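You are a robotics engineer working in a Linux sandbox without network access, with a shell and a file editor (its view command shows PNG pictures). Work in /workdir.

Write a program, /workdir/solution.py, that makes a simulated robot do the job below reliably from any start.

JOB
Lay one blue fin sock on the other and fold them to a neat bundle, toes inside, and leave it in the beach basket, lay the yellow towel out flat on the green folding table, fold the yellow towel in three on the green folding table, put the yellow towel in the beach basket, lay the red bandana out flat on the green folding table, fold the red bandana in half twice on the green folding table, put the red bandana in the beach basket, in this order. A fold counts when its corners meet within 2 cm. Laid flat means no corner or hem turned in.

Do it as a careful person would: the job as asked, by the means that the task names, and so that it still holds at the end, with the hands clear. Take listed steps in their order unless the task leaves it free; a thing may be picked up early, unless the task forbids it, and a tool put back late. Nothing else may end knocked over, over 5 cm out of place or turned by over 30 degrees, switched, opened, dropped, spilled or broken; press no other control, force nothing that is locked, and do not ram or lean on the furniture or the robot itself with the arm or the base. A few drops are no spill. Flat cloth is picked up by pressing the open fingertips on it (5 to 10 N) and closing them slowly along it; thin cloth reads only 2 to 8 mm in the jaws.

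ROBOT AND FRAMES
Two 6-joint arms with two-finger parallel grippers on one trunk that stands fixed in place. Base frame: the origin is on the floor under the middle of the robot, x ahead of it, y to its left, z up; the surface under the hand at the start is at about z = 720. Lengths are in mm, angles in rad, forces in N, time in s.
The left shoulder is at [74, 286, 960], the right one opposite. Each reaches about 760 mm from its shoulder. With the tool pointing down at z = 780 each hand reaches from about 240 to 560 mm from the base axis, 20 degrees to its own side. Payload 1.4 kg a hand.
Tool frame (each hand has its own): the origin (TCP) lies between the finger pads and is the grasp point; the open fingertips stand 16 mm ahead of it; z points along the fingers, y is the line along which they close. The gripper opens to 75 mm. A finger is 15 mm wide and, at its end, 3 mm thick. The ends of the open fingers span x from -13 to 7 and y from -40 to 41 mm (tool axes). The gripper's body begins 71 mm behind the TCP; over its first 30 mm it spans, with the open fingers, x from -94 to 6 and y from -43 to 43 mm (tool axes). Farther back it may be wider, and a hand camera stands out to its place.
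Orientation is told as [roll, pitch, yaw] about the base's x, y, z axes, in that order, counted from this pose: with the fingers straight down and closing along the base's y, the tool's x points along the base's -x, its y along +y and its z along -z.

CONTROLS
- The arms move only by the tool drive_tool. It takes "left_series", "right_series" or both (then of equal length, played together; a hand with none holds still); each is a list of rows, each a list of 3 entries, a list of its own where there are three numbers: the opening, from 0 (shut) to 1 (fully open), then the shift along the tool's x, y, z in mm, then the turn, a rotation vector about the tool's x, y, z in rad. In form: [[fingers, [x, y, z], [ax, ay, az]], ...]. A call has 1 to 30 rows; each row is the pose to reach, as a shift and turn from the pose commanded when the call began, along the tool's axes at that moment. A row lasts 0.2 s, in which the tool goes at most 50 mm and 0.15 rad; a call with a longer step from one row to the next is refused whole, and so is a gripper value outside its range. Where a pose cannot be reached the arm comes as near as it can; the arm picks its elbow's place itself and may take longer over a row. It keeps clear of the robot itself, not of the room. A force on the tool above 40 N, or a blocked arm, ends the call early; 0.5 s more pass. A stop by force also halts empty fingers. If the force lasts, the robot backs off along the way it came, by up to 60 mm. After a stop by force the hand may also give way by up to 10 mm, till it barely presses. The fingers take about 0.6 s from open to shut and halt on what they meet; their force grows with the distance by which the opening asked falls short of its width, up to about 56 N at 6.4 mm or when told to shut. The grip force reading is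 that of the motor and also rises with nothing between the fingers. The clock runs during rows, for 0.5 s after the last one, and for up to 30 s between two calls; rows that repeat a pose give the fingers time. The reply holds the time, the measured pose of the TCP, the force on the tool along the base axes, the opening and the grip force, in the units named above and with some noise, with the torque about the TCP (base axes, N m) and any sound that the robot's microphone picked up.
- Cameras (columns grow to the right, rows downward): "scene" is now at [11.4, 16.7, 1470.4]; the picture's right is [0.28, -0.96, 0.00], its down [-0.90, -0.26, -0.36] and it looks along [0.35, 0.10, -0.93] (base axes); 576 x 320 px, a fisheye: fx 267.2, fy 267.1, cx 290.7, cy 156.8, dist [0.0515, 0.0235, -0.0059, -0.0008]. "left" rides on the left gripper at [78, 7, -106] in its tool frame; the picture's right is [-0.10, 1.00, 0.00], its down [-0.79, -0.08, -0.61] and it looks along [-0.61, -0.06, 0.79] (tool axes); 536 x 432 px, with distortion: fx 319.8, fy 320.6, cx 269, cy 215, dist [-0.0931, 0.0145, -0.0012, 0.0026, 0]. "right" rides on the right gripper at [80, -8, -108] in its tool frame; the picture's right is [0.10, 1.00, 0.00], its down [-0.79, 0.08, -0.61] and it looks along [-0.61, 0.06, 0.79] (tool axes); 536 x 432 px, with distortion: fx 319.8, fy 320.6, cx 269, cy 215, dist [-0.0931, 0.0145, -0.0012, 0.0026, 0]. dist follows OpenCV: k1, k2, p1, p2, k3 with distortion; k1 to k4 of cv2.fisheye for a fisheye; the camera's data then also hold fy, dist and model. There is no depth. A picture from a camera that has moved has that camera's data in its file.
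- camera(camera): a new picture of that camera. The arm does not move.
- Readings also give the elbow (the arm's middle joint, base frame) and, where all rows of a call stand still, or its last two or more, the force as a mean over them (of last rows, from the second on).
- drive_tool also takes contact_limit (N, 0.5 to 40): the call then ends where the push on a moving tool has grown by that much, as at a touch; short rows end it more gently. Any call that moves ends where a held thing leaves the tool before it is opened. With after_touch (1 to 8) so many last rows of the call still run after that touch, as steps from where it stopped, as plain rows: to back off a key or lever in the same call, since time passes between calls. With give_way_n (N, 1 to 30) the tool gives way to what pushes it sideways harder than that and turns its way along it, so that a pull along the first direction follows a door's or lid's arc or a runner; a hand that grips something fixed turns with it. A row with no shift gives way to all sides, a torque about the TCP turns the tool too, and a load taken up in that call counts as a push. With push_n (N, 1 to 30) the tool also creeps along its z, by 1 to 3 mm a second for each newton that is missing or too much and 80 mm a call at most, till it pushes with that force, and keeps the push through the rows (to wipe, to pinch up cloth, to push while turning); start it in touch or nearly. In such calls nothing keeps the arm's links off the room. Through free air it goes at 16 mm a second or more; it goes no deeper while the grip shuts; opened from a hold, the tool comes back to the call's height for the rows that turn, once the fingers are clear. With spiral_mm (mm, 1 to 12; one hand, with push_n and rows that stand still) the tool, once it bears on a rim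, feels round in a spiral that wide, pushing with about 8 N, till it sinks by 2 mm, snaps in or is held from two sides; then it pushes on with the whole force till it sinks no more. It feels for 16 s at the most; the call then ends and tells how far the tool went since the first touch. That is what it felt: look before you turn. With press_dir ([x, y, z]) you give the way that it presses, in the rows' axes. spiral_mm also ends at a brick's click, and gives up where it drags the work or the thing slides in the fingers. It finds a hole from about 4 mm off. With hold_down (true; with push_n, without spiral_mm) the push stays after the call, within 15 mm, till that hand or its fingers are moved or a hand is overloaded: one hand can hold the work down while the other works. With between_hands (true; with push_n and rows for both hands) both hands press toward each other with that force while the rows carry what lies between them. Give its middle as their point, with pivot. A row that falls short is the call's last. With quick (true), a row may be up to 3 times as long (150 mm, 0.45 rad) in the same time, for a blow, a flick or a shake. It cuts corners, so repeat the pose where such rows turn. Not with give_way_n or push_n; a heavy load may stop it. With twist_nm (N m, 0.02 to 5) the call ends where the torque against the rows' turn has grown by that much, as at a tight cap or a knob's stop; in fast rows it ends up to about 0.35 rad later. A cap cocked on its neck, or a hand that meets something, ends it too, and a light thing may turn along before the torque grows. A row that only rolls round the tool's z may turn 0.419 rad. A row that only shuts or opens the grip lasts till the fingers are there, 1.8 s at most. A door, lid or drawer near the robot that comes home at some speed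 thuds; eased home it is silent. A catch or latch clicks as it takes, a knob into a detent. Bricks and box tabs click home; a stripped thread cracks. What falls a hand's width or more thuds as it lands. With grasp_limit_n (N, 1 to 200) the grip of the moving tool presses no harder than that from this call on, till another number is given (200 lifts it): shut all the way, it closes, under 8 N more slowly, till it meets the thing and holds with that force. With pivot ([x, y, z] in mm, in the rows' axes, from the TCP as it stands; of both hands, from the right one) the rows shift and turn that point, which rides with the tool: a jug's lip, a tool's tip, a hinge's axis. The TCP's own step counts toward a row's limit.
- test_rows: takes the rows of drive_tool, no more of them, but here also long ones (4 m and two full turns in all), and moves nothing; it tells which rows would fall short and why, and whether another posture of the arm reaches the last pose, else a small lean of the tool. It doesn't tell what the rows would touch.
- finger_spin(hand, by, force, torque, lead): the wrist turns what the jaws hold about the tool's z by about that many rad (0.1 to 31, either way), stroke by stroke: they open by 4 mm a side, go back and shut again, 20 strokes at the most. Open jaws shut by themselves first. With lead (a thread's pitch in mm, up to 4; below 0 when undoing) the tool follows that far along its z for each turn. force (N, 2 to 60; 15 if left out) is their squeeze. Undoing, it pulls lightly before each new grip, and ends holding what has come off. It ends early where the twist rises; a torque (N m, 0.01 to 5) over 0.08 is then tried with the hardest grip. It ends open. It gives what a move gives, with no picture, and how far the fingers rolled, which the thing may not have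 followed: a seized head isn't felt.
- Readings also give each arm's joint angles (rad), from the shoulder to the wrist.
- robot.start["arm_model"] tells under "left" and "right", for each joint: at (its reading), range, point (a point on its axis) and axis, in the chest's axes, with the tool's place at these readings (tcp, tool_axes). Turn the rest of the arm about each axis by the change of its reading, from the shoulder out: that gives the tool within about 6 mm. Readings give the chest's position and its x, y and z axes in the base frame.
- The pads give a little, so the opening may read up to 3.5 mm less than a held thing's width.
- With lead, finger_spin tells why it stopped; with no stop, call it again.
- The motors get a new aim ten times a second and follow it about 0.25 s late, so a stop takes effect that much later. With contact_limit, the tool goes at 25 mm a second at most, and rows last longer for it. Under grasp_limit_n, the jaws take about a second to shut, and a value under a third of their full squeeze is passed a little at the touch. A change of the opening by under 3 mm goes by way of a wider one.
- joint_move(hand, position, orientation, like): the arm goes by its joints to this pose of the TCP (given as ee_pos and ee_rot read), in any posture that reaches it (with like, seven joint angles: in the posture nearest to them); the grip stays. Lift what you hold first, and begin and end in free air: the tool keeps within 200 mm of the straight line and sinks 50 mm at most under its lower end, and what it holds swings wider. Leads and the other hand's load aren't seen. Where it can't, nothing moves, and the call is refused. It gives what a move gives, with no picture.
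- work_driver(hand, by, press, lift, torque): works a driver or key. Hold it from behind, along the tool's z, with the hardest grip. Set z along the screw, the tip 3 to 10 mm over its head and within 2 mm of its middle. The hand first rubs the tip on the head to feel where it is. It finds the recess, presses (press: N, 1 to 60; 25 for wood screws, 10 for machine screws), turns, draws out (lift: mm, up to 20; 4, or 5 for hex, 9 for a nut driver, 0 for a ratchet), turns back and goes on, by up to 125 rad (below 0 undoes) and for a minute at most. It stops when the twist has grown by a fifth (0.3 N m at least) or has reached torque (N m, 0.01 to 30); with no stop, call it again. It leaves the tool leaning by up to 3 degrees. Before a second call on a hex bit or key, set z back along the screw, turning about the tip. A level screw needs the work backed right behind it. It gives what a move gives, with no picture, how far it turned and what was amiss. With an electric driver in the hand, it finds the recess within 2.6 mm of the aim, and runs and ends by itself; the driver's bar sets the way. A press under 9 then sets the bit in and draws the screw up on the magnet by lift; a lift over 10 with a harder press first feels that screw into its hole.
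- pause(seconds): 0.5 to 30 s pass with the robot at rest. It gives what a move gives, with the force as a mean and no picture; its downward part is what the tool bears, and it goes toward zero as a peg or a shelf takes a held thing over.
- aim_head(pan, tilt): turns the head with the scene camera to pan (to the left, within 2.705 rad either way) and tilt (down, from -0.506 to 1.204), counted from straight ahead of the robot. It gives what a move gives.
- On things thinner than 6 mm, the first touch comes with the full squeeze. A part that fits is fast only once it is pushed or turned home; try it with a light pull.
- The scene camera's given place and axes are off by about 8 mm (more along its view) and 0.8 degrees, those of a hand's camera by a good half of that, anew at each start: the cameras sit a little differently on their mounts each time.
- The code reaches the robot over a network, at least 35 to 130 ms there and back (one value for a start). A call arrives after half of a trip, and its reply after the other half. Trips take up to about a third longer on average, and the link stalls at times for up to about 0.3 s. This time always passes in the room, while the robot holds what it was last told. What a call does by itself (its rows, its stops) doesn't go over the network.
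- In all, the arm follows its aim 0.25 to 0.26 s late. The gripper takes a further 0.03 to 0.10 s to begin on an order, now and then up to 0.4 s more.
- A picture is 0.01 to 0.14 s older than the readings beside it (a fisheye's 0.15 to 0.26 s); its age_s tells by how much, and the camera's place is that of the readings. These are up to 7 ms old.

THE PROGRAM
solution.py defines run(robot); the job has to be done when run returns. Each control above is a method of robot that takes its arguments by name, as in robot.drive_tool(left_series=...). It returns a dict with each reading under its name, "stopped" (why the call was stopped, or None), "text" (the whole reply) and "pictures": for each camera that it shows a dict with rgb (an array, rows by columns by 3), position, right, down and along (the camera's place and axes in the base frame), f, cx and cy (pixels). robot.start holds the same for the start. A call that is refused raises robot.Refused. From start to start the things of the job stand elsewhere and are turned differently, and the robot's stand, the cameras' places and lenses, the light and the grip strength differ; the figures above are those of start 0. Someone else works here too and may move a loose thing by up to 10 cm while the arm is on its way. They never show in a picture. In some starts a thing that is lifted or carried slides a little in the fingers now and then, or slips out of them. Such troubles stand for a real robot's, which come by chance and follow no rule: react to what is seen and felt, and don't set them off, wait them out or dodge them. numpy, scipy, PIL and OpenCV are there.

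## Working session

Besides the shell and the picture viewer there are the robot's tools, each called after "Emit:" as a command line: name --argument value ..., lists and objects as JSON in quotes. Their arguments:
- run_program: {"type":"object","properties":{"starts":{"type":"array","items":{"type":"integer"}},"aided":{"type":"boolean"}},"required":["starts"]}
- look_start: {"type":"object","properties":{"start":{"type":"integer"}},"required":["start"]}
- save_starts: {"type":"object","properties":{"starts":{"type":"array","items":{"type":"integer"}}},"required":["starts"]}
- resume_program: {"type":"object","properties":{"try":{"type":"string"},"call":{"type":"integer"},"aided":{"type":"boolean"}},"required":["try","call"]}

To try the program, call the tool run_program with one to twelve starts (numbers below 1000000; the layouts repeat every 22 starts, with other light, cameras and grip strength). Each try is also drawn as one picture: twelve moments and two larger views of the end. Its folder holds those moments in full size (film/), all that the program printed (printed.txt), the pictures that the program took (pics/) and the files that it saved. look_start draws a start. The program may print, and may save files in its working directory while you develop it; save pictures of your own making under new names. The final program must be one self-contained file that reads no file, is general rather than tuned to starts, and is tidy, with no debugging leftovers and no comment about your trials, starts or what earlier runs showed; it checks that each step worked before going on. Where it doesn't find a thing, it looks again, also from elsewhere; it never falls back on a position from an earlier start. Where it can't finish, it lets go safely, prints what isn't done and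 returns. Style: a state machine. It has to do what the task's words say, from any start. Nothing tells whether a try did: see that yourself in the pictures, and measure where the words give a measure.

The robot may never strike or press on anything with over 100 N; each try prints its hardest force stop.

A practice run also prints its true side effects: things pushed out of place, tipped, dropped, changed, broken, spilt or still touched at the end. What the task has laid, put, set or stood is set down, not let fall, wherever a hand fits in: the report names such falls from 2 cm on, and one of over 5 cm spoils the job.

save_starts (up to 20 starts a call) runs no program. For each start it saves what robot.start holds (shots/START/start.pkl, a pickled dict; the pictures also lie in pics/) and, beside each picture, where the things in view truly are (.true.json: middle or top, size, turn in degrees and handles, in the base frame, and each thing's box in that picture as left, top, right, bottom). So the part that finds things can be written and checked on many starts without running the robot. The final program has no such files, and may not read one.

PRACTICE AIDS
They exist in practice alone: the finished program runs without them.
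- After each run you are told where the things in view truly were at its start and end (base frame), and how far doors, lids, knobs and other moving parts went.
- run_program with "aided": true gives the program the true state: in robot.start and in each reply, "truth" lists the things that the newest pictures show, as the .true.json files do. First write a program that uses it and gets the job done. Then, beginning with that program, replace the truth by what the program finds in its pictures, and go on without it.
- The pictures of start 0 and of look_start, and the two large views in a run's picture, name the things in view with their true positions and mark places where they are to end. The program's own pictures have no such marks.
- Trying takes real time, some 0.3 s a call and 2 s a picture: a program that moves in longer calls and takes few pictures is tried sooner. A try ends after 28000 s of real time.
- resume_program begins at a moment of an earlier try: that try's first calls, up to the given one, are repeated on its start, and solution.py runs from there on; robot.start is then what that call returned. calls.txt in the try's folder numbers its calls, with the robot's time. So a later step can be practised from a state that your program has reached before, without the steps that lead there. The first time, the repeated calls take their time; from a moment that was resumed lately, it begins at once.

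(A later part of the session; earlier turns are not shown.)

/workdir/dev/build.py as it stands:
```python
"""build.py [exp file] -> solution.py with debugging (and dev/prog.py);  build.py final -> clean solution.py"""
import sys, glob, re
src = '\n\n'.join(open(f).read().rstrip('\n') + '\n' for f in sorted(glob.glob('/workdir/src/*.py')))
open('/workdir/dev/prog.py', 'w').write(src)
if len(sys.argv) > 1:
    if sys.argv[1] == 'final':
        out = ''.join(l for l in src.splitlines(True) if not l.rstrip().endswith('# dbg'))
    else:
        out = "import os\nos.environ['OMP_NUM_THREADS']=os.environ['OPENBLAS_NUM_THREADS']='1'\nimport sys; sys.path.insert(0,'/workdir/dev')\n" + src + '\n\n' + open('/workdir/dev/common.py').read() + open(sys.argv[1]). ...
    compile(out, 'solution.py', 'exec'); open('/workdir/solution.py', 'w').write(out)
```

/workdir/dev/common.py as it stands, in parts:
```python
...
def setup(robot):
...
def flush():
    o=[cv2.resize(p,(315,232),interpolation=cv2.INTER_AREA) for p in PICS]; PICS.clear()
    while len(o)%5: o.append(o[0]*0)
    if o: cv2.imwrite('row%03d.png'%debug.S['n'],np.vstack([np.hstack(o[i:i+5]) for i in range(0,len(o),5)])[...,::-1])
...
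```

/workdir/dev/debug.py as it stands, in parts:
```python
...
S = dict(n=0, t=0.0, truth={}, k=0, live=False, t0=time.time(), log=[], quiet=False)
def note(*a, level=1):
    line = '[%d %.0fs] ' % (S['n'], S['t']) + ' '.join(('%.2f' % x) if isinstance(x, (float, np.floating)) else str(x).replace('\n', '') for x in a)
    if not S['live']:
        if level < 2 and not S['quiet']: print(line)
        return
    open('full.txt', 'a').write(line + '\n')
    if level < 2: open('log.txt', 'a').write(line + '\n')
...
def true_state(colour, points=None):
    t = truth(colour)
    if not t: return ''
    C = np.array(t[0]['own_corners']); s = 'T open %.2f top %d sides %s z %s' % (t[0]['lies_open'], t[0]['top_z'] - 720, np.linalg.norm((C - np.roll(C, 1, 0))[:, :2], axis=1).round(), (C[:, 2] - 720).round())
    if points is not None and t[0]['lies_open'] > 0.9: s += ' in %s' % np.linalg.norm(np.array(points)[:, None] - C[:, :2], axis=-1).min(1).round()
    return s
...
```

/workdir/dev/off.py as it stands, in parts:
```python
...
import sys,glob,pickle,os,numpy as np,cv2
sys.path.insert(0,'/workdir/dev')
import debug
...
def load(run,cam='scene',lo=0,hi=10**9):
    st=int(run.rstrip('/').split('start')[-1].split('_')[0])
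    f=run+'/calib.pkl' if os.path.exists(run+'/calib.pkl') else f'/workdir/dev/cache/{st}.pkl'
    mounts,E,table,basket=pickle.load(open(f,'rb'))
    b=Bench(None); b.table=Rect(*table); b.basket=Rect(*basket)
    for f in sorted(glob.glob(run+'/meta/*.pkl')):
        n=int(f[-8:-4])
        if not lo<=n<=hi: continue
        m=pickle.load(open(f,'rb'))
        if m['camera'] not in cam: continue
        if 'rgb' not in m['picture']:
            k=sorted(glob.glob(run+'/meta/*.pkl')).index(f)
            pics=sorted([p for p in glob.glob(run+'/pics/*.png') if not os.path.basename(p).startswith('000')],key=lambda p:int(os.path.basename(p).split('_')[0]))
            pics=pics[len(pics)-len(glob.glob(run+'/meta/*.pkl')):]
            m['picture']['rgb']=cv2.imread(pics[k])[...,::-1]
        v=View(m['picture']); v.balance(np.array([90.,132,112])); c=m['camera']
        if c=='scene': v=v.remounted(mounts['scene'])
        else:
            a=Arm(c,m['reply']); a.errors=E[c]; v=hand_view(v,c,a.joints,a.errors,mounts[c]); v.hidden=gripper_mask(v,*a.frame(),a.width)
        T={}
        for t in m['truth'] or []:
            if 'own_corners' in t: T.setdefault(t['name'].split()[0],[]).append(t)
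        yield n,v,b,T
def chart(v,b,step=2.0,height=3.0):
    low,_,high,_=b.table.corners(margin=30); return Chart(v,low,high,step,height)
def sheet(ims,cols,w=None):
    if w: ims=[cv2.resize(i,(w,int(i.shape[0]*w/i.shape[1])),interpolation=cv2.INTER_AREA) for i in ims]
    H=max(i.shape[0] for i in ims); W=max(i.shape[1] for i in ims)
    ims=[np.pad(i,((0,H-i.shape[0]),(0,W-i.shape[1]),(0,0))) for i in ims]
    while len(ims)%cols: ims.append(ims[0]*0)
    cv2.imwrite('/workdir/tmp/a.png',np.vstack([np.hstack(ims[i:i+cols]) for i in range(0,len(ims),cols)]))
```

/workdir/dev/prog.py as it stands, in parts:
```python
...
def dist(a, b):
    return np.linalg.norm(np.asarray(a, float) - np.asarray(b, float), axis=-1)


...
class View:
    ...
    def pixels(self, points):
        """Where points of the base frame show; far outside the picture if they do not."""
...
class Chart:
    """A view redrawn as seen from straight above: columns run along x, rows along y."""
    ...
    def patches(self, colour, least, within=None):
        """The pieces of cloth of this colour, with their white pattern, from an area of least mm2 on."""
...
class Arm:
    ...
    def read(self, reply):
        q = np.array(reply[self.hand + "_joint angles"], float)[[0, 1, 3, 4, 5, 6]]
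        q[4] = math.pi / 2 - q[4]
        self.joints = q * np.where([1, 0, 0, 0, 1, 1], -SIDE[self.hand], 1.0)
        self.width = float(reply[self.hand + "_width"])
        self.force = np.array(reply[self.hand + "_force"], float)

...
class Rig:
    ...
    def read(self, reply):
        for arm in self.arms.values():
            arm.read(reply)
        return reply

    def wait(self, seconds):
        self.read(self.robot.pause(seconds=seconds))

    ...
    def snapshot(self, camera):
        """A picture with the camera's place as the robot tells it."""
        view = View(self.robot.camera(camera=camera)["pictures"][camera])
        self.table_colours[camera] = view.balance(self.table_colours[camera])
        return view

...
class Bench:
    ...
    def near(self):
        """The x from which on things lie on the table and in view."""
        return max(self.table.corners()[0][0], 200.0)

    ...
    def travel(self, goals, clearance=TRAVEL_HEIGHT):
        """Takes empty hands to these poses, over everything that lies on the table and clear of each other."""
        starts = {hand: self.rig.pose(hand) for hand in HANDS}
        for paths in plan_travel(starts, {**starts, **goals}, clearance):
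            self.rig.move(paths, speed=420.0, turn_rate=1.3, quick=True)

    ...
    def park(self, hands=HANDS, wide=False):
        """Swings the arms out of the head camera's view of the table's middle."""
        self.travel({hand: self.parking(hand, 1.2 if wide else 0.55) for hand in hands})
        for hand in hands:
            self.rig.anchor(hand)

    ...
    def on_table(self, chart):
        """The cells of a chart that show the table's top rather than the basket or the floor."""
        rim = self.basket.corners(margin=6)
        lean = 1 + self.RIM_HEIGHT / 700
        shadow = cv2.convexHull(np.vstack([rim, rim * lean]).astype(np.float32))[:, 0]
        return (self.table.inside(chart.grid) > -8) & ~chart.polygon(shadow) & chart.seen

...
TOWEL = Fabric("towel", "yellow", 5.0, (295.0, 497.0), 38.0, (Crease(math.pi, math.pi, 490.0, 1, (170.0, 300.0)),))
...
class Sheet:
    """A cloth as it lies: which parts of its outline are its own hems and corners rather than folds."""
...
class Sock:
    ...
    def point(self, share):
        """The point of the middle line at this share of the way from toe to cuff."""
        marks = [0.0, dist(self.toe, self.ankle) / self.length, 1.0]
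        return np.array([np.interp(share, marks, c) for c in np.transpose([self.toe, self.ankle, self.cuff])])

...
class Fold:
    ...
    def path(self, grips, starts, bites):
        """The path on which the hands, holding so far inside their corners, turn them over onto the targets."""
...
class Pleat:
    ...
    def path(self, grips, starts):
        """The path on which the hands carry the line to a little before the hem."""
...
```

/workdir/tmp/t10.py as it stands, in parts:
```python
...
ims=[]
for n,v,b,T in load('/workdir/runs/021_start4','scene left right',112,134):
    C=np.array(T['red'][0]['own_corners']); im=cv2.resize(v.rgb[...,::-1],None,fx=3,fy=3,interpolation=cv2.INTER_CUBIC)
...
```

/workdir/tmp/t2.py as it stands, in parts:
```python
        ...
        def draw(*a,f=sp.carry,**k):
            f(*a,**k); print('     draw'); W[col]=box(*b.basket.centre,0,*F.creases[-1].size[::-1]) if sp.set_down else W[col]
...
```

View /workdir/tmp/a.png

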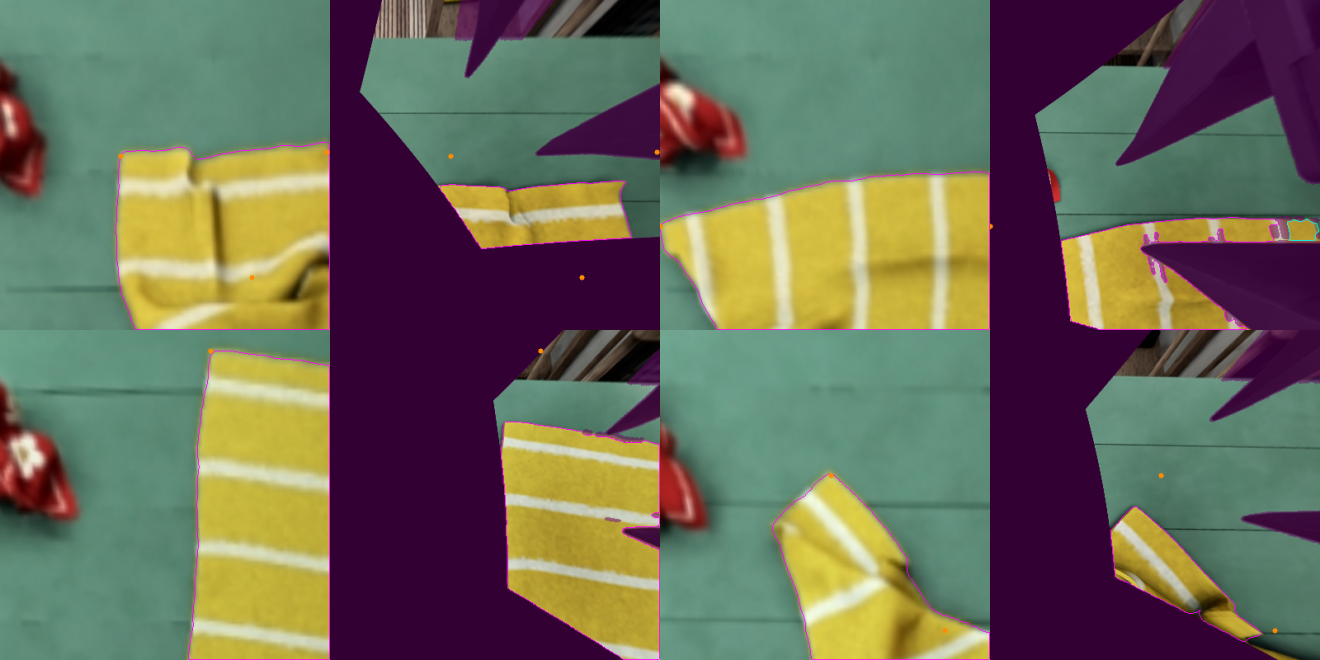

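```bash
cd /workdir && cat > tmp/t8.py <<'E'
import pickle,glob,re,numpy as np
for s in (1,10,12,5,3,16,2,6,7,20,0):
    R={'left':[],'right':[]}
    for l in open(f'runs/070_start{s}/full.txt'):
        m=re.match(r'\[(\d+) \d+s\] closer (\w+) \[(.*?)\] \[(.*?)\]',l)
        if m:
            d=pickle.load(open(f'runs/070_start{s}/meta/%04d.pkl'%int(m[1]),'rb')); R[m[2]].append([*map(float,m[3].split()),*map(float,m[4].split()),d['picture'].get('age_s',-1)])
    o=f'{s}'
    for h in R:
        a=np.array(R[h]); far=a[a[:,0]>480]; near=a[a[:,0]<=480]
        o+=f' | {h} age {a[:,4].min():.2f}-{a[:,4].max():.2f} far n{len(far)} {far[:,2:4].mean(0).round()} sd{far[:,2:4].std(0).round()} near {near[:,2:4].mean(0).round()} sd{near[:,2:4].std(0).round()}'
    print(o)
E
python3 tmp/t8.py; sed -n 119,123p runs/070_start1/calls.txt;  sed -n 275,279p runs/070_start10/calls.txt; python3 -c "
import pickle
for s,n in((1,122),(10,278),(12,544)):
    d=pickle.load(open(f'/workdir/runs/070_start{s}/meta/%04d.pkl'%n,'rb')); print({k:v for k,v in d['picture'].items() if k in('age_s','position')})"
```

```text
1 | left age 0.10-0.12 far n4 [-9. -2.] sd[12.  3.] near [-1. -2.] sd[8. 2.] | right age 0.10-0.13 far n2 [-9.  5.] sd[6. 5.] near [-2.  5.] sd[5. 4.]
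10 | left age 0.03-0.05 far n3 [-1.  6.] sd[ 3. 15.] near [-1. -0.] sd[3. 3.] | right age 0.03-0.06 far n6 [-8.  7.] sd[12.  5.] near [-2. -0.] sd[5. 3.]
12 | left age 0.02-0.06 far n8 [-6.  2.] sd[13.  9.] near [-3. -2.] sd[5. 3.] | right age 0.02-0.05 far n6 [-1.  3.] sd[1. 4.] near [-1.  2.] sd[8. 5.]
5 | left age 0.10-0.12 far n1 [-1.  1.] sd[0. 0.] near [-6.  2.] sd[5. 3.] | right age 0.11-0.13 far n3 [-0.  1.] sd[2. 1.] near [1. 6.] sd[3. 5.]
3 | left age 0.03-0.05 far n6 [1. 0.] sd[4. 6.] near [-0.  2.] sd[3. 4.] | right age 0.02-0.05 far n8 [7. 5.] sd[7. 3.] near [2. 6.] sd[8. 6.]
16 | left age 0.02-0.05 far n3 [-9. -4.] sd[16.  3.] near [-2. -2.] sd[3. 5.] | right age 0.02-0.05 far n5 [-1.  6.] sd[3. 8.] near [-2.  2.] sd[4. 2.]
2 | left age 0.02-0.05 far n7 [-1.  1.] sd[5. 5.] near [-4. -3.] sd[8. 6.] | right age 0.02-0.05 far n6 [-2.  3.] sd[2. 2.] near [-1.  3.] sd[7. 3.]
6 | left age 0.02-0.05 far n5 [-3.  2.] sd[9. 5.] near [ 1. -6.] sd[3. 7.] | right age 0.02-0.05 far n3 [ 2. -0.] sd[1. 4.] near [2. 1.] sd[3. 3.]
7 | left age 0.03-0.05 far n7 [-0.  1.] sd[4. 4.] near [ 0. -3.] sd[2. 4.] | right age 0.02-0.05 far n9 [-0.  4.] sd[2. 2.] near [-0.  0.] sd[3. 2.]
20 | left age 0.02-0.05 far n8 [-3. -2.] sd[5. 3.] near [-3. -0.] sd[4. 3.] | right age 0.02-0.05 far n6 [2. 9.] sd[3. 6.] near [-0.  1.] sd[3. 2.]
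0 | left age 0.02-0.05 far n8 [-1. -1.] sd[2. 2.] near [-5. -1.] sd[3. 2.] | right age 0.02-0.05 far n6 [-2.  5.] sd[3. 4.] near [-3.  3.] sd[4. 5.]
119 193.9 s pause
120 193.9 s camera
121 197.3 s drive_tool
122 197.4 s camera
123 200.8 s drive_tool
275 433.3 s pause
276 433.3 s camera
277 436.2 s drive_tool
278 436.2 s camera
279 439.1 s drive_tool
{'position': array([517.8, 297.5, 882.8]), 'age_s': 0.104}
{'position': array([562.4, 234.5, 848.2]), 'age_s': 0.04}
{'position': array([564.1, 292.5, 850.2]), 'age_s': 0.048}
```

```bash
cd /workdir && cat > dev/exp29.py <<'E'
def experiment(robot):
    b=setup(robot); rig=b.rig
    for L,R in (([584.53,104.98,780,-1.38,0.52,0.03,70],[551.97,-137.28,780,1.5,0.5,0,70]),([587.6,215.07,780,-0.8,0.35,0.04,70],[598,-23.45,780,0.96,0.6,0,70])):
      for dx in (0,-25,-60):
        b.park(); b.travel({'left':np.array(L)+[dx,0,0,0,0,0,0],'right':np.array(R)+[dx,0,0,0,0,0,0]}); P=[]
        for k in range(5):
            if k>2: rig.wait(0.5)
            v=rig.snapshot('left'); P.append(v)
        g=[cv2.GaussianBlur(cv2.cvtColor(v.rgb,cv2.COLOR_RGB2GRAY)[:230].astype('f4'),(0,0),1.5) for v in P]
        note(dx,[((v.origin-P[-1].origin).round(),round(float(np.degrees(np.linalg.norm(cv2.Rodrigues(v.axes.T@P[-1].axes)[0]))),1),round(float(abs(a-g[-1]).mean()),1)) for v,a in zip(P[:-1],g)])
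        if dx==0: PICS.extend(v.rgb for v in P)
    flush()
E
python3 dev/build.py dev/exp29.py
```

```text
(no output)
```

Emit:
run_program --starts '[10]' --aided true

```text
start 10: the program ran to its end; ended at 50 s after 56 calls; force stops 0; side effects: none; picture: runs/073_start10/film.png
truly, at the start (base frame, mm): beach basket top [430.0, -433.0, 724.0], turned 95.0 degrees; blue fin sock middle [380.0, 26.0, 723.0], its own corners (two of the hem, then the upper outer ends) [[229.0, 134.0, 726.0], [343.0, -49.0, 722.0], [566.0, -33.0, 723.0], [556.0, 42.0, 726.0]], the middle of its top edge [359.0, 47.0, 722.0], 100% lying open; blue fin sock middle [375.0, -150.0, 723.0], its own corners (two of the hem, then the upper outer ends) [[254.0, -9.0, 726.0], [320.0, -215.0, 722.0], [541.0, -253.0, 723.0], [549.0, -178.0, 726.0]], the middle of its top edge [359.0, -125.0, 722.0], 100% lying open; yellow towel middle [305.0, 377.0, 743.0], its own corners [[246.0, 403.0, 723.0], [316.0, 511.0, 723.0], [367.0, 453.0, 729.0], [214.0, 265.0, 754.0]], 26% lying open; green folding table top [500.0, -40.0, 720.0], turned -90.0 degrees; red bandana middle [618.0, 401.0, 751.0], its own corners [[635.0, 414.0, 721.0], [557.0, 276.0, 723.0], [682.0, 418.0, 742.0], [634.0, 536.0, 721.0]], 14% lying open
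truly, at the end (base frame, mm): blue fin sock middle [380.0, 26.0, 723.0], its own corners (two of the hem, then the upper outer ends) [[229.0, 134.0, 726.0], [343.0, -49.0, 722.0], [566.0, -33.0, 723.0], [556.0, 42.0, 726.0]], the middle of its top edge [359.0, 47.0, 722.0], 100% lying open; blue fin sock middle [375.0, -150.0, 723.0], its own corners (two of the hem, then the upper outer ends) [[254.0, -9.0, 726.0], [320.0, -215.0, 722.0], [541.0, -253.0, 723.0], [549.0, -178.0, 726.0]], the middle of its top edge [359.0, -125.0, 722.0], 100% lying open; yellow towel middle [305.0, 377.0, 743.0], its own corners [[246.0, 403.0, 723.0], [316.0, 511.0, 723.0], [367.0, 453.0, 729.0], [214.0, 265.0, 754.0]], 26% lying open; green folding table top [500.0, -40.0, 720.0], turned -90.0 degrees; red bandana middle [618.0, 401.0, 751.0], its own corners [[635.0, 414.0, 721.0], [557.0, 276.0, 723.0], [682.0, 418.0, 742.0], [634.0, 536.0, 721.0]], 14% lying open; beach basket middle [430.0, -433.0, 740.0], turned 95.0 degrees
```

```bash
cd /workdir; cat runs/073_start10/log.txt | W=200 dev/lg; cp runs/073_start10/row*.png tmp/a.png
```

```text
[2 3s] anchor left True [-0.58 -1.16 -2.6 ]
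[3 3s] anchor right True [-1.52 -0.94 1.4 ]
[11 8s] 0 [[2 0 1] 0.4 14.1 [2 -0 2] 0.7 14.2 [2 -0 3] 0.7 11.7 [0 -0 0] 0.0 6.0]
[20 17s] -25 [[0 0 0] 0.0 1.6 [0 0 0] 0.0 4.7 [0 0 0] 0.0 5.6 [0 0 0] 0.0 16.8]
[29 26s] -60 [[0 0 0] 0.0 10.6 [0 0 0] 0.0 6.4 [0 0 0] 0.0 9.0 [0 0 0] 0.0 6.1]
[38 34s] 0 [[1 -1 0] 0.2 4.6 [1 -1 1] 0.3 4.0 [1 -1 1] 0.3 4.9 [0 -0 0] 0.1 6.2]
[47 42s] -25 [[0 0 0] 0.0 0.9 [0 0 0] 0.0 4.3 [0 0 0] 0.0 3.9 [0 0 0] 0.0 7.2]
[56 50s] -60 [[0 0 -0] 0.0 2.4 [0 0 -0] 0.0 10.3 [0 0 0] 0.0 8.4 [0 0 0] 0.0 18.4]
[56 50s] real 79.01
```

View /workdir/tmp/a.png

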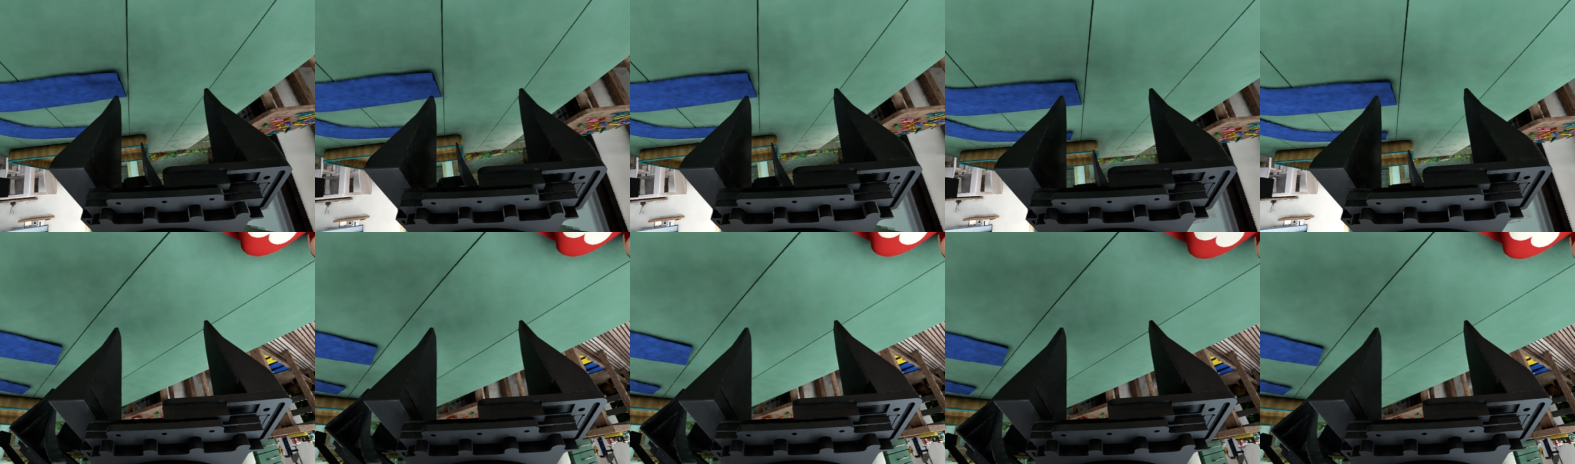

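```bash
cd /workdir && cat > tmp/t8.py <<'E'
import sys; sys.path.insert(0,'/workdir/dev')
from off import *
import re
debug.S['quiet']=True
ims=[]
for run in sorted(glob.glob('runs/070_start*'))+sorted(glob.glob('runs/063_start*')):
    L=open(run+'/full.txt').read().split('\n'); T={int(l.split()[0]):float(l.split()[1]) for l in open(run+'/calls.txt')}
    for i,l in enumerate(L):
        m=re.match(r'\[(\d+) \d+s\] taut (2[4-9]\d)\.\d+ .*length (\d+).00 (4[5-9]\d)',l)
        if not m: continue
        j=next((k for k in range(i,min(i+30,len(L))) if '] sweep' in L[k]),None)
        if j is None: continue
        n=int(L[j][1:].split()[0]); st=np.array(L[j].split('[')[2].strip(']').split(),float)
        for k,v,b,Tr in load(run,'scene',n,n+6):
            if 'yellow' not in Tr: continue
            C=np.array(Tr['yellow'][0]['own_corners']); c=chart(v,b); P=c.patches('yellow',3000,b.on_table(c))
            far=[(round(q.point[0])) for p in P for q,f in Sheet(p,TOWEL).corners if f>0.5]
            print(run[5:],n,m[2],m[3],m[4],'mid',round(b.middle),'dur %.1f'%(T[n+1]-T[n]),st.round(1),far,np.sort(C[:,0]),Tr['yellow'][0]['lies_open'])
            ims.append(debug.draw(Chart(v,(180,b.middle-220),(800,b.middle+220),2.0),[],[None,None,C],text=run[5:]+' %d'%n)); break
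sheet(ims,9,175)
E
python3 tmp/t8.py
```

```text
070_start1 199 278 528 480 mid 63 dur 2.2 [1.6 2.7 2.1 1.6 2.6 2.4 2.4] [644, 678] [267. 278. 634. 672.] 0.81
070_start1 570 279 492 482 mid 63 dur 2.5 [1.6 2.7 2.3 1.6 3.2 2.4 2.4] [710, 662] [265. 273. 656. 701.] 0.86
070_start10 159 285 488 477 mid 3 dur 2.0 [1.6 2.7 2.1 1.6 2.6 2.4 2.4] [711, 722] [262. 270. 713. 723.] 0.95
070_start10 498 256 488 471 mid 3 dur 2.2 [1.6 2.6 2.1 1.6 2.7 2.4 2.4] [717, 705] [272. 283. 705. 712.] 0.9
070_start12 184 287 500 485 mid 0 dur 2.2 [1.7 2.7 2.3 1.6 2.7 2.4 2.4] [731, 716] [276. 281. 707. 728.] 0.91
070_start12 395 281 472 473 mid 0 dur 2.2 [1.6 2.6 2.1 1.6 2.6 2.4 2.4] [771, 718] [271. 281. 712. 727.] 0.96
070_start16 211 270 460 457 mid -6 dur 2.0 [1.6 2.7 2.  1.6 2.5 2.4 2.4] [711, 677, 273] [279. 306. 670. 701.] 0.86
070_start16 268 261 516 478 mid -6 dur 2.0 [1.6 2.7 2.3 1.6 2.7 2.4 2.4] [676, 707] [274. 276. 668. 696.] 0.89
070_start16 397 247 496 465 mid -6 dur 2.0 [1.6 2.7 2.3 2.1 2.5 2.4 2.4] [708, 684] [272. 285. 675. 695.] 0.86
070_start3 136 285 528 489 mid -21 dur 2.0 [1.6 2.6 2.  1.6 2.7 2.4 2.4] [725, 710] [266. 290. 713. 726.] 0.92
070_start5 254 264 516 477 mid 0 dur 2.1 [1.6 2.7 2.3 2.1 2.5 2.4 2.4] [689, 667] [274. 297. 665. 691.] 0.84
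070_start5 681 264 508 476 mid 0 dur 2.3 [1.6 2.7 2.3 2.1 2.5 2.4 2.4] [699, 696] [279. 300. 694. 701.] 0.86
063_start0 183 258 500 480 mid -20 dur 2.0 [1.6 2.6 2.  1.6 2.7 2.4 2.4] [718, 720] [274. 279. 708. 710.] 0.9
063_start10 288 272 512 478 mid 3 dur 2.1 [1.6 2.7 2.3 1.6 2.7 2.4 2.4] [724, 697] [267. 280. 697. 715.] 0.91
063_start10 380 253 520 465 mid 3 dur 2.0 [1.6 2.7 2.3 2.1 2.6 2.4 2.4] [703, 695] [273. 277. 698. 705.] 0.9
063_start10 577 263 528 475 mid 3 dur 2.2 [1.6 2.7 2.1 1.6 2.6 2.4 2.4] [705, 703] [264. 280. 701. 702.] 0.91
063_start7 139 270 496 485 mid 0 dur 2.1 [1.6 2.7 2.  1.6 2.7 2.4 2.4] [732, 718] [262. 272. 715. 729.] 0.95
063_start8 309 245 472 467 mid 0 dur 2.1 [1.6 2.7 2.  1.6 2.7 2.4 2.4] [715, 708] [284. 289. 704. 709.] 0.88
063_start8 472 272 492 482 mid 0 dur 2.3 [1.6 2.7 2.3 1.6 2.7 2.4 2.4] [726, 703] [268. 277. 700. 720.] 0.91
```

View /workdir/tmp/a.png

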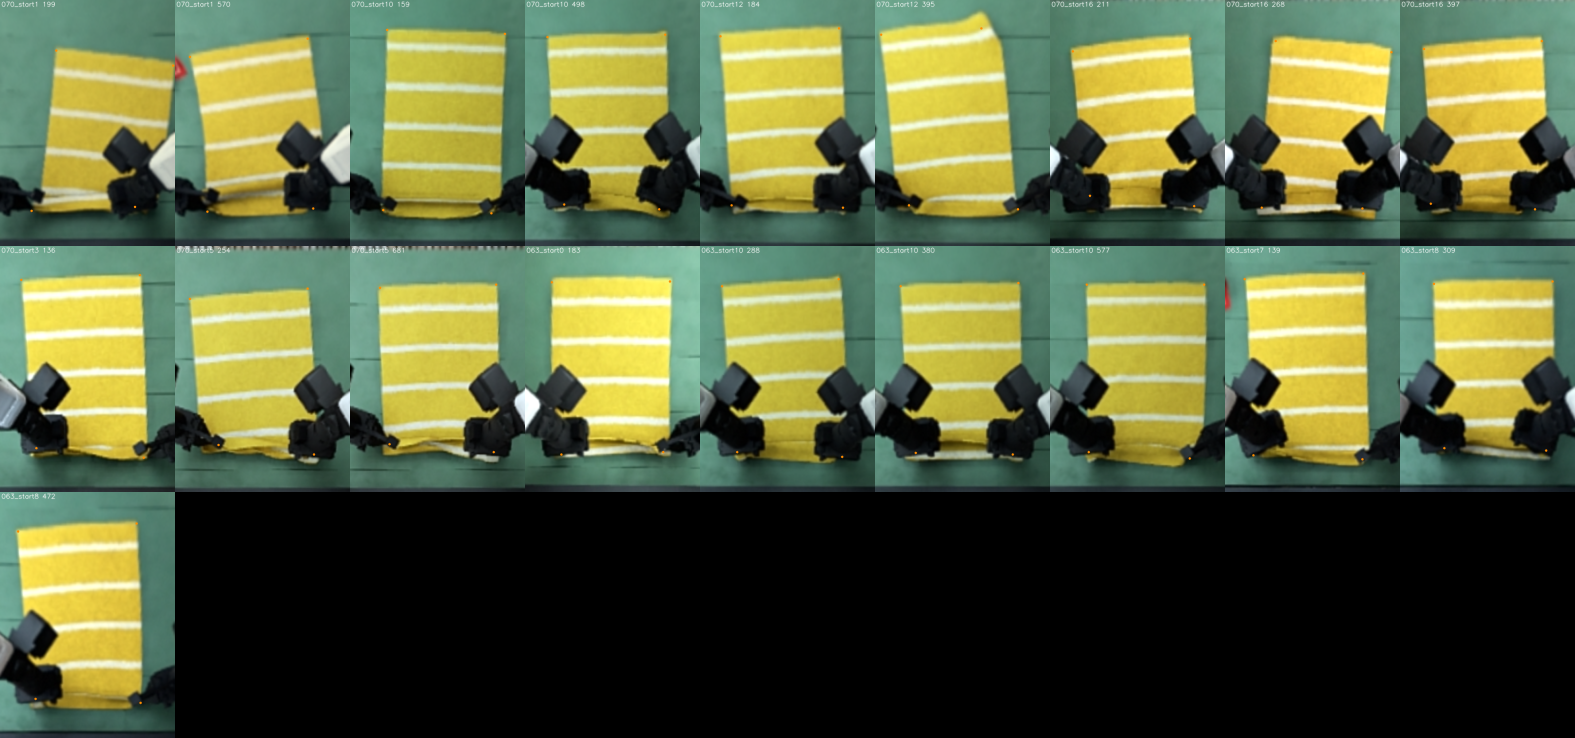

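```bash
cd /workdir && N=34 dev/tw 070 2 6 7 20 0 | sed -E 's/ in \[[0-9 ]*\]//; s/ top [0-9]+//; s/(lay|fold|put) the //'; dev/tw 070 3 | tail -12
```

```text
== 2

[19] shift left [361 280] [390 388] [300 388]
[28] away DONE > single 0.71 left [556 153 -1.09 0.2 ] > pair 0.43 > taut 515 276 > slide 0.87 5200 > slide 1.45 5200 > pair 1.73
[115] SETBACK the pinch missed the bandana > pair 1 > taut 287 392
[152] [-35 0 -14 -27] [16 3 -1 3] 29  0.90 > pair 2.76 > taut 381 424
[175] SETBACK a move fell short: out of reach > pair 0.28 > taut 397 360
[226] [-8 -1 -1 -2] [18 91 -0 1] 94  0.81 > pair 1.65 > taut 607 476 > pair 0.11 > taut 149 444 > slide 1.55 5200 > pair 1.53 > taut 339 396
[320] [-1 -6 -14 -1] [3 28 -8 4] 2.93  0.97 > pair 1.58
[340] SETBACK the pinch missed the bandana
[345] [2 -3 -13 -3] [3 28 -2 3] 4.65  0.97 > pair 0.47 > taut 386 408
[367] [-26 -10 -13 0] [4 5 1 3] 24  0.91 > smooth right [328 -267] [-28 -7.73]
[375] [-26 -11 -15 -1] [2 4 1 2] 18  0.91 > smooth right [700 -195] [31 -9.38]
[383] [-28 -3 -14 0] [2 -1 3 3] 10  0.93 > smooth right [354 -285] [-29 -9.96]
[391] [-24 -6 -15 -1] [4 2 2 3] 9.66  0.92 > smooth right [337 -289] [-25 -9.15]
[399] [4 -9 -17 -2] [3 24 -1 2] 32  0.92 > pair 4.20
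[414] SETBACK the left arm cannot reach [231 84 759]
[419] [-31 -2 -6 -3] [4 4 1 4] 4.15  0.94 > pair 0.67 > taut 320 396
[442] [-7 2 0 -4] [3 20 4 4] 2.17  0.99 > pair 1.10 > taut 327 428
[462] [-50 2 -55 -15] [5 4 4 13] 3.02  0.87 > pair 3.13 > taut 381 432
[475] SETBACK a move fell short: out of reach > pair 0.05 > taut 254 188 > pair 1.78 > taut 399 372
[559] [-3 2 -6 -2] [1 23 3 9] 1.53  0.98 > pair 1.18 > taut 387 452
[572] SETBACK a move fell short: out of reach > pair 0.08 > taut 320 116
== 6

[19] shift left [387 396] [390 450] [300 450]
[28] away DONE > single 0.31 left [628 258 0.09 0.4 ] > pair 0.91 > taut 305 388
[69] [-0 3 -3 -20] [2 5 2 1] 2.83  0.97 > smooth left [245 225] [-5.79 23]
[77] [0 2 0 -4] [3 4 2 -1] 2.56  0.99
[77] out flat DONE
[79] [-0 2 -0 -4] [2 5 2 -1] 4.21  0.99
[84] SETBACK a move fell short: stopped in row 3 right hand: the force on the tool passed its limit at 40 N the readings are from after the stop;
[89] [-0 2 1 -4] [2 5 2 -0] 4.09  0.99 > slide 0 5200
[97] [-8 1 -1 -13] [2 4 2 -1] 4.64  0.97
[115] QUAD 0 [596 7] -0.13 [206 420 207 420] [-0 4 5 3] 0 T [[1 15 7] [-14 412 15] [1 412 1] [1 0 1]]
[115] in half DONE > slide 1.70 5200
[145] QUAD 1 [326 -3] -3.09 [217 210 214 203] [-1 4 9 4] 0 T [[-7 -2 16] [-6 17 6] [-11 5 1] [-15 22 17]]
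[145] in half again DONE
[166] IN 1 0.93 [198 194 193 210] T [[82 132 19] [69 133 11] [85 132 5] [72 116 23]]
[166] in the basket DONE
[169] IN 1 0.93 [199 193 188 216] T [[82 132 19] [69 133 11] [85 132 5] [72 116 23]]
[169] shift right [474 -452 ] [520 0] [380 0] > single 0.58 left [333 7.03 -1.4 0 ] > pair 0.54 > taut 191 500 > pair 1.36 > taut 387 404
[268] [-5 -4 1 -1] [5 2 12 0] 0.88  0.99 > pair 3.28 > taut 389 396
[298] [-5 1 6 -2] [8 5 15 4] 1.27  1 > slide -1.52 7494
[306] [-11 -8 -32 -5] [3 13 -2 13] 9.67  0.92 > pair 2.62 > taut 367 416
[336] [0 1 -3 -4] [1 14 2 7] 1.77  0.99 > slide 1.48 7425 > pair 3.20 > taut 374 388
[374] [-5 -1 2 -3] [8 4 16 0] 1.10  0.99 > slide -1.52 7509
[382] [-43 3 -55 -7] [4 59 -20 10] 67  0.78 > pair 2.22 > taut 372 396
[412] [-1 0 3 -1] [2 14 2 11] 0.86  0.99 > smooth right [252 -197] [-3.5 -4.26]
[420] [-1 0 3 -1] [1 15 1 11] 0.87  0.99 > smooth right [252 -197] [-3.74 -4.31]
[428] [-1 0 3 -0] [2 15 2 11] 0.88  0.99
[428] out flat DONE
[430] [-1 0 3 -0] [2 14 1 11] 0.88  0.99 > slide -0.05 5200
[438] [-9 -2 -3 -8] [3 16 -0 7] 2.09  0.98
[456] QUAD 0 [591 6] -0.06 [202 417 211 419] [2 6 6 1] 0.71 T [[-4 2 2] [-18 405 17] [0 406 6] [-24 15 1]]
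[456] in half DONE > slide 1.63 5200
[499] QUAD 1 [329 5] -3.10 [214 207 212 207] [-1 5 3 -0] 0 T [[-3 6 15] [-6 11 8] [-10 2 3] [-30 46 23]]
[499] in half again DONE

== 7

[19] shift left [431 305] [390 436] [300 436]
[28] away DONE > single 0.76 left [642 209 -0.68 0.5 ] > pair 0.45 > taut 403 264 > pair 2.32 > taut 364 404
[100] [-3 -5 1 -10] [2 -1 7 1] 3.53  0.96
[100] out flat DONE
[102] [-3 -5 1 -10] [2 -1 7 1] 3.48  0.96
[120] QUAD 0 [570 7] -0.04 [202 412 211 413] [0 2 3 -1] 4.45 T [[-7 396 24] [-17 404 1] [2 10 8] [-12 14 9]]
[120] in half DONE > slide 1.61 5200
[151] QUAD 1 [330 7] 3.13 [215 206 215 210] [-1 8 2 -2] 0 T [[-10 15 3] [-14 -1 1] [-6 6 6] [0 10 3]]
[151] in half again DONE > slide -0.69 5200
[181] IN 1 0.90 [197 205 205 206] T [[58 145 8] [79 140 5] [63 140 16] [57 148 19]]
[181] in the basket DONE
[184] IN 1 0.90 [198 204 205 206] T [[58 145 8] [79 140 5] [63 140 16] [57 148 19]]
[184] shift right [473 -520] [520 0] [380 0] > single 0.45 left [555 33 -0.12 0.4 ] > pair 0.12 > taut 338 364 > slide 1.14 5200 > pair 1.41 > taut 329 444
[276] [-33 -4 -41 -14] [15 1 14 1] 0.73  0.89 > pair 1.69 > taut 373 416
[303] [-7 -4 3 -1] [7 6 6 5] 0.34  0.98
[303] out flat DONE
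[305] [-7 -4 3 -2] [7 5 6 5] 0.28  0.98
[324] QUAD 0 [579 3] -0.04 [215 419 206 420] [4 1 12 2] 3.44 T [[-5 14 6] [-26 415 10] [-10 403 10] [-6 9 9]]
[324] in half DONE > slide 1.61 5200
[355] QUAD 1 [324 0] -3.13 [216 210 216 210] [2 9 13 1] 0 T [[-30 6 12] [-6 23 4] [-13 11 4] [-10 6 16]]
[355] in half again DONE > slide -0.73 5200
[385] IN 1 1.11 [217 225 209 211] T [[94 112 12] [79 130 9] [80 125 9] [82 124 21]]
[385] in the basket DONE
[388] IN 1 1.11 [217 225 209 210] T [[94 112 12] [79 130 9] [80 125 9] [82 124 21]]
[388] shift right [473 -520] [520 0] [380 0] > single 0.49 left [337 -28 -1.28 0 ] > pair 0.47 > taut 238 440 > slide -1.31 5200 > pair 3.53 > taut 390 408
[484] [2 1 -3 -2] [0 6 3 8] 1.20  1
[484] out flat DONE
[486] [2 1 -3 -2] [0 6 3 8] 1.05  1
[504] QUAD 0 [559 18] 0.03 [202 416 214 420] [3 4 6 1] 0.06 T [[-1 416 1] [-2 5 1] [2 18 9] [-9 403 16]]
[504] in half DONE > slide 1.55 5200
[534] QUAD 1 [333 4] -3.13 [220 204 215 205] [-2 5 7 2] 0.28 T [[-13 -2 1] [-20 14 23] [-9 -6 9] [-18 -3 6]]
[534] in half again DONE
== 20

[28] shift left [297 255] [390 385] [300 385]
[37] away DONE > single 0.63 left [618 386 0 0.4 ] > pair 0.17 > taut 410 240 > pair 0.84 > taut 308 428
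[102] [-51 -39 -44 -51] [1 5 -4 10] 6.31  0.79 > pair 1.30 > taut 340 436
[127] [-3 -5 -2 -3] [10 3 22 4] 3.80  0.99 > pair 2.66 > taut 387 396
[158] [-3 -1 2 -3] [9 3 18 2] 1.84  1 > pair 1.48 > taut 328 436
[183] [-7 -52 6 -31] [28 -0 8 -1] 31  0.87 > slide -1.48 5569
[191] [3 -40 -21 -19] [1 48 -1 10] 65  0.82 > pair 2.63 > taut 386 400
[222] [1 0 -2 -2] [2 11 2 5] 0.02  1
[222] out flat DONE
[224] [1 0 -2 -2] [2 11 2 6] 0.07  1
[242] QUAD 0 [573 -4] 0.09 [216 418 210 418] [4 3 2 9] 3.90 T [[-8 7 5] [-4 416 4] [-13 419 4] [-10 4 1]]
[242] in half DONE > slide 1.48 5200
[284] QUAD 1 [331 2] 3.11 [211 204 211 206] [-2 3 6 -1] 0 T [[6 4 2] [-7 -1 3] [-4 7 3] [-3 13 14]]
[284] in half again DONE
[305] IN 1 0.98 [224 192 204 203] T [[115 91 8] [124 79 8] [121 83 7] [108 78 20]]
[305] in the basket DONE
[308] IN 1 0.98 [223 191 204 203] T [[115 91 8] [124 79 8] [121 83 7] [108 78 20]]
[308] shift right [398 -551] [520 0] [380 0] > single 0.68 right [425 -322 0.22 0 ] > pair 0.29 > taut 402 264 > pair 0.16 > taut 403 176 > pair 0.27 > taut 321 464 > slide -1.55 5200 > pair 1.38 > taut 374 408
[461] [-3 -1 -6 -5] [-1 0 8 2] 2.91  0.98
[461] out flat DONE
[463] [-3 -1 -6 -5] [-1 0 8 3] 2.91  0.98
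[487] QUAD 0 [559 7] -0.16 [335 416 334 419] [84 -1 7 82] 105 T [[-9 410 1] [-41 399 18] [-338 141 1] [-2 6 7]]
[487] in half UNDONE > pair 1.60 > taut 391 364
[522] [-3 -0 -1 -4] [7 6 5 5] 0.69  0.99
[522] out flat DONE
[524] [-3 -1 -1 -4] [7 6 5 5] 0.69  0.99
[542] QUAD 0 [573 -8] -0.03 [209 416 212 416] [-1 4 4 -0] 1.94 T [[-6 3 1] [-9 410 10] [-11 410 13] [-9 11 15]]
[542] in half DONE > slide 1.60 5200
[572] QUAD 1 [338 4] -3.09 [210 205 208 205] [0 9 1 -1] 0 T [[-11 16 11] [-1 6 9] [4 12 7] [-12 2 6]]
[572] in half again DONE
[593] IN 1 0.96 [199 202 195 206] T [[89 98 16] [102 122 14] [94 125 10] [98 105 10]]
[593] in the basket DONE
[596] IN 1 0.96 [199 200 193 206] T [[89 98 16] [102 122 14] [94 125 10] [98 105 10]]

== 0

[19] away DONE > single 1.06 right [400 -320 -0.71 0 ] > pair 0.23 > taut 404 324 > slide 1.17 5930
[71] [-1 -5 -32 1] [126 -1 2 5] 115  0.79 > pair 2.34 > taut 371 420
[93] [-5 -3 -5 -1] [1 1 2 3] 2.02  0.98
[93] out flat DONE
[95] [-5 -3 -4 -1] [1 1 2 3] 2.39  0.98
[113] QUAD 0 [586 -28] 0.05 [208 416 205 417] [-1 1 4 0] 1.71 T [[-19 19 20] [-13 12 17] [-3 411 3] [-14 405 7]]
[113] in half DONE > slide -1.62 5200
[144] QUAD 1 [333 6] 3.06 [207 204 210 209] [-1 1 10 0] 0.45 T [[4 189 4] [-2 201 14] [-21 187 23] [-18 182 24]]
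[144] in half again DONE
[165] IN 1 0.99 [229 201 220 200] T [[96 -98 9] [110 -88 19] [96 -77 28] [89 -81 29]]
[165] in the basket DONE
[168] IN 1 0.99 [230 200 220 200] T [[96 -98 9] [110 -88 19] [96 -77 28] [89 -81 29]]
[168] shift left [555 400] [520 -19] [380 -19] > single 0.45 right [544 -51 0.36 0.3 ] > pair 0.63 > taut 260 368 > slide -1.32 5200 > pair 1.10 > taut 383 472
[250] [2 0 -5 -2] [2 5 6 11] 0.40  0.99 > smooth left [233 194] [-8.68 4.94]
[258] [2 0 -5 -2] [3 6 6 11] 0.50  0.99
[258] out flat DONE
[260] [2 0 -5 -2] [3 6 6 11] 0.40  0.99 > slide -0.06 5200
[268] [4 0 -2 -4] [3 4 5 11] 0  0.99
[286] QUAD 0 [597 -2] 0.03 [205 412 203 415] [-2 -3 6 -3] 3.92 T [[-19 413 3] [-6 408 1] [-12 12 22] [-23 6 11]]
[286] in half DONE > slide -1.62 5200
[317] QUAD 1 [337 14] -3.10 [210 209 215 210] [4 5 4 2] 0 T [[-29 190 6] [-3 194 21] [4 209 10] [6 195 7]]
[317] in half again DONE
[338] IN 1 1.01 [208 206 219 202] T [[75 -91 10] [74 -118 25] [90 -126 20] [85 -129 19]]
[338] in the basket DONE
[341] IN 1 1.02 [208 207 217 202] T [[75 -91 10] [74 -118 25] [90 -126 20] [85 -129 19]]
[341] shift left [555 400] [520 -19] [380 -19] > single 0.45 right [358 -78 -0.17 0 ] > pair 0.55 > taut 349 256 > pair 1.75 > taut 354 404
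[423] [-16 -45 -0 -33] [26 -9 9 1] 30  0.85 > pair 1.52 > taut 382 392
[446] [2 2 2 -2] [3 4 7 1] 0.99  0.99
[446] out flat DONE
[448] [1 2 2 -2] [3 3 7 1] 2.67  0.99 > slide 0.08 5200
[456] [-3 -3 -7 -18] [3 1 14 0] 6.69  0.96
[456] in half UNDONE
[458] [-2 -3 -7 -18] [3 2 14 0] 6.73  0.96 > pair 3.60 > taut 394 404

[442] [0 0 1 2] [1 6 6 2] 2.16  1 top 11 in [12 11 8 6]
[442] lay the out flat DONE
[444] [0 0 1 2] [1 6 6 2] 2.38  1 top 11 in [12 11 8 6]
[464] SETBACK the pinch missed the bandana
[469] [-1 2 -8 1] [10 6 6 8] 0.94  0.99 top 15 in [22 12 8 14] > slide 0.09 5200
[477] [-1 4 -2 0] [10 5 6 7] 0.95  1 top 12 in [21 10 9 10]
[495] QUAD 0 [594 1] 0.02 [201 420 214 421] [4 2 3 3] 0 T [[1 12 1] [-2 9 6] [-4 413 18] [-3 411 11]] top 18
[495] fold the in half DONE > slide 1.55 5200
[525] QUAD 1 [325 -7] 3.14 [208 216 208 211] [-1 9 8 1] 0 T [[-16 25 16] [-6 16 20] [-9 -1 15] [-13 1 11]] top 24
[525] fold the in half again DONE > slide -0.78 5200
[555] IN 1 1.12 [250 231 238 223] T [[110 102 20] [112 106 21] [128 104 18] [128 102 15]] top 59
[555] put the in the basket DONE
```

```bash
cd /workdir && cat > tmp/t8.py <<'E'
import sys; sys.path.insert(0,'/workdir/dev')
from off import *
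ims=[]
for s,n in((6,115),(6,145),(6,456),(6,499),(7,120),(7,324),(7,355),(7,534),(0,113),(0,144),(0,286),(0,317)):
    V_=list(load(f'runs/070_start{s}','left right',n-6,n))[-2:]
    for k,v,b,T in V_:
        if 'red' not in T: continue
        C=np.array(T['red'][0]['own_corners']); near=C[dist(C[:,:2],v.origin[:2])<190]
        if not len(near): continue
        px=v.pixels(near); c=px.mean(0).astype(int); im=np.pad(v.rgb[...,::-1],((100,100),(100,100),(0,0)))[c[1]+15:c[1]+155,c[0]+15:c[0]+185]
        im=cv2.resize(im,None,fx=1.5,fy=1.5)
        for p,q in zip(px,near): p=((p-c+85)*1.5).astype(int); cv2.circle(im,tuple(map(int,p)),2,(0,255,255),-1); cv2.putText(im,'%d'%(q[2]-720),tuple(map(int,p+3)),0,0.35,(0,255,255))
        cv2.putText(im,f'{s} {k}',(3,12),0,0.42,(255,255,255)); ims.append(im)
sheet(ims,6)
E
python3 tmp/t8.py
```

```text
(no output)
```

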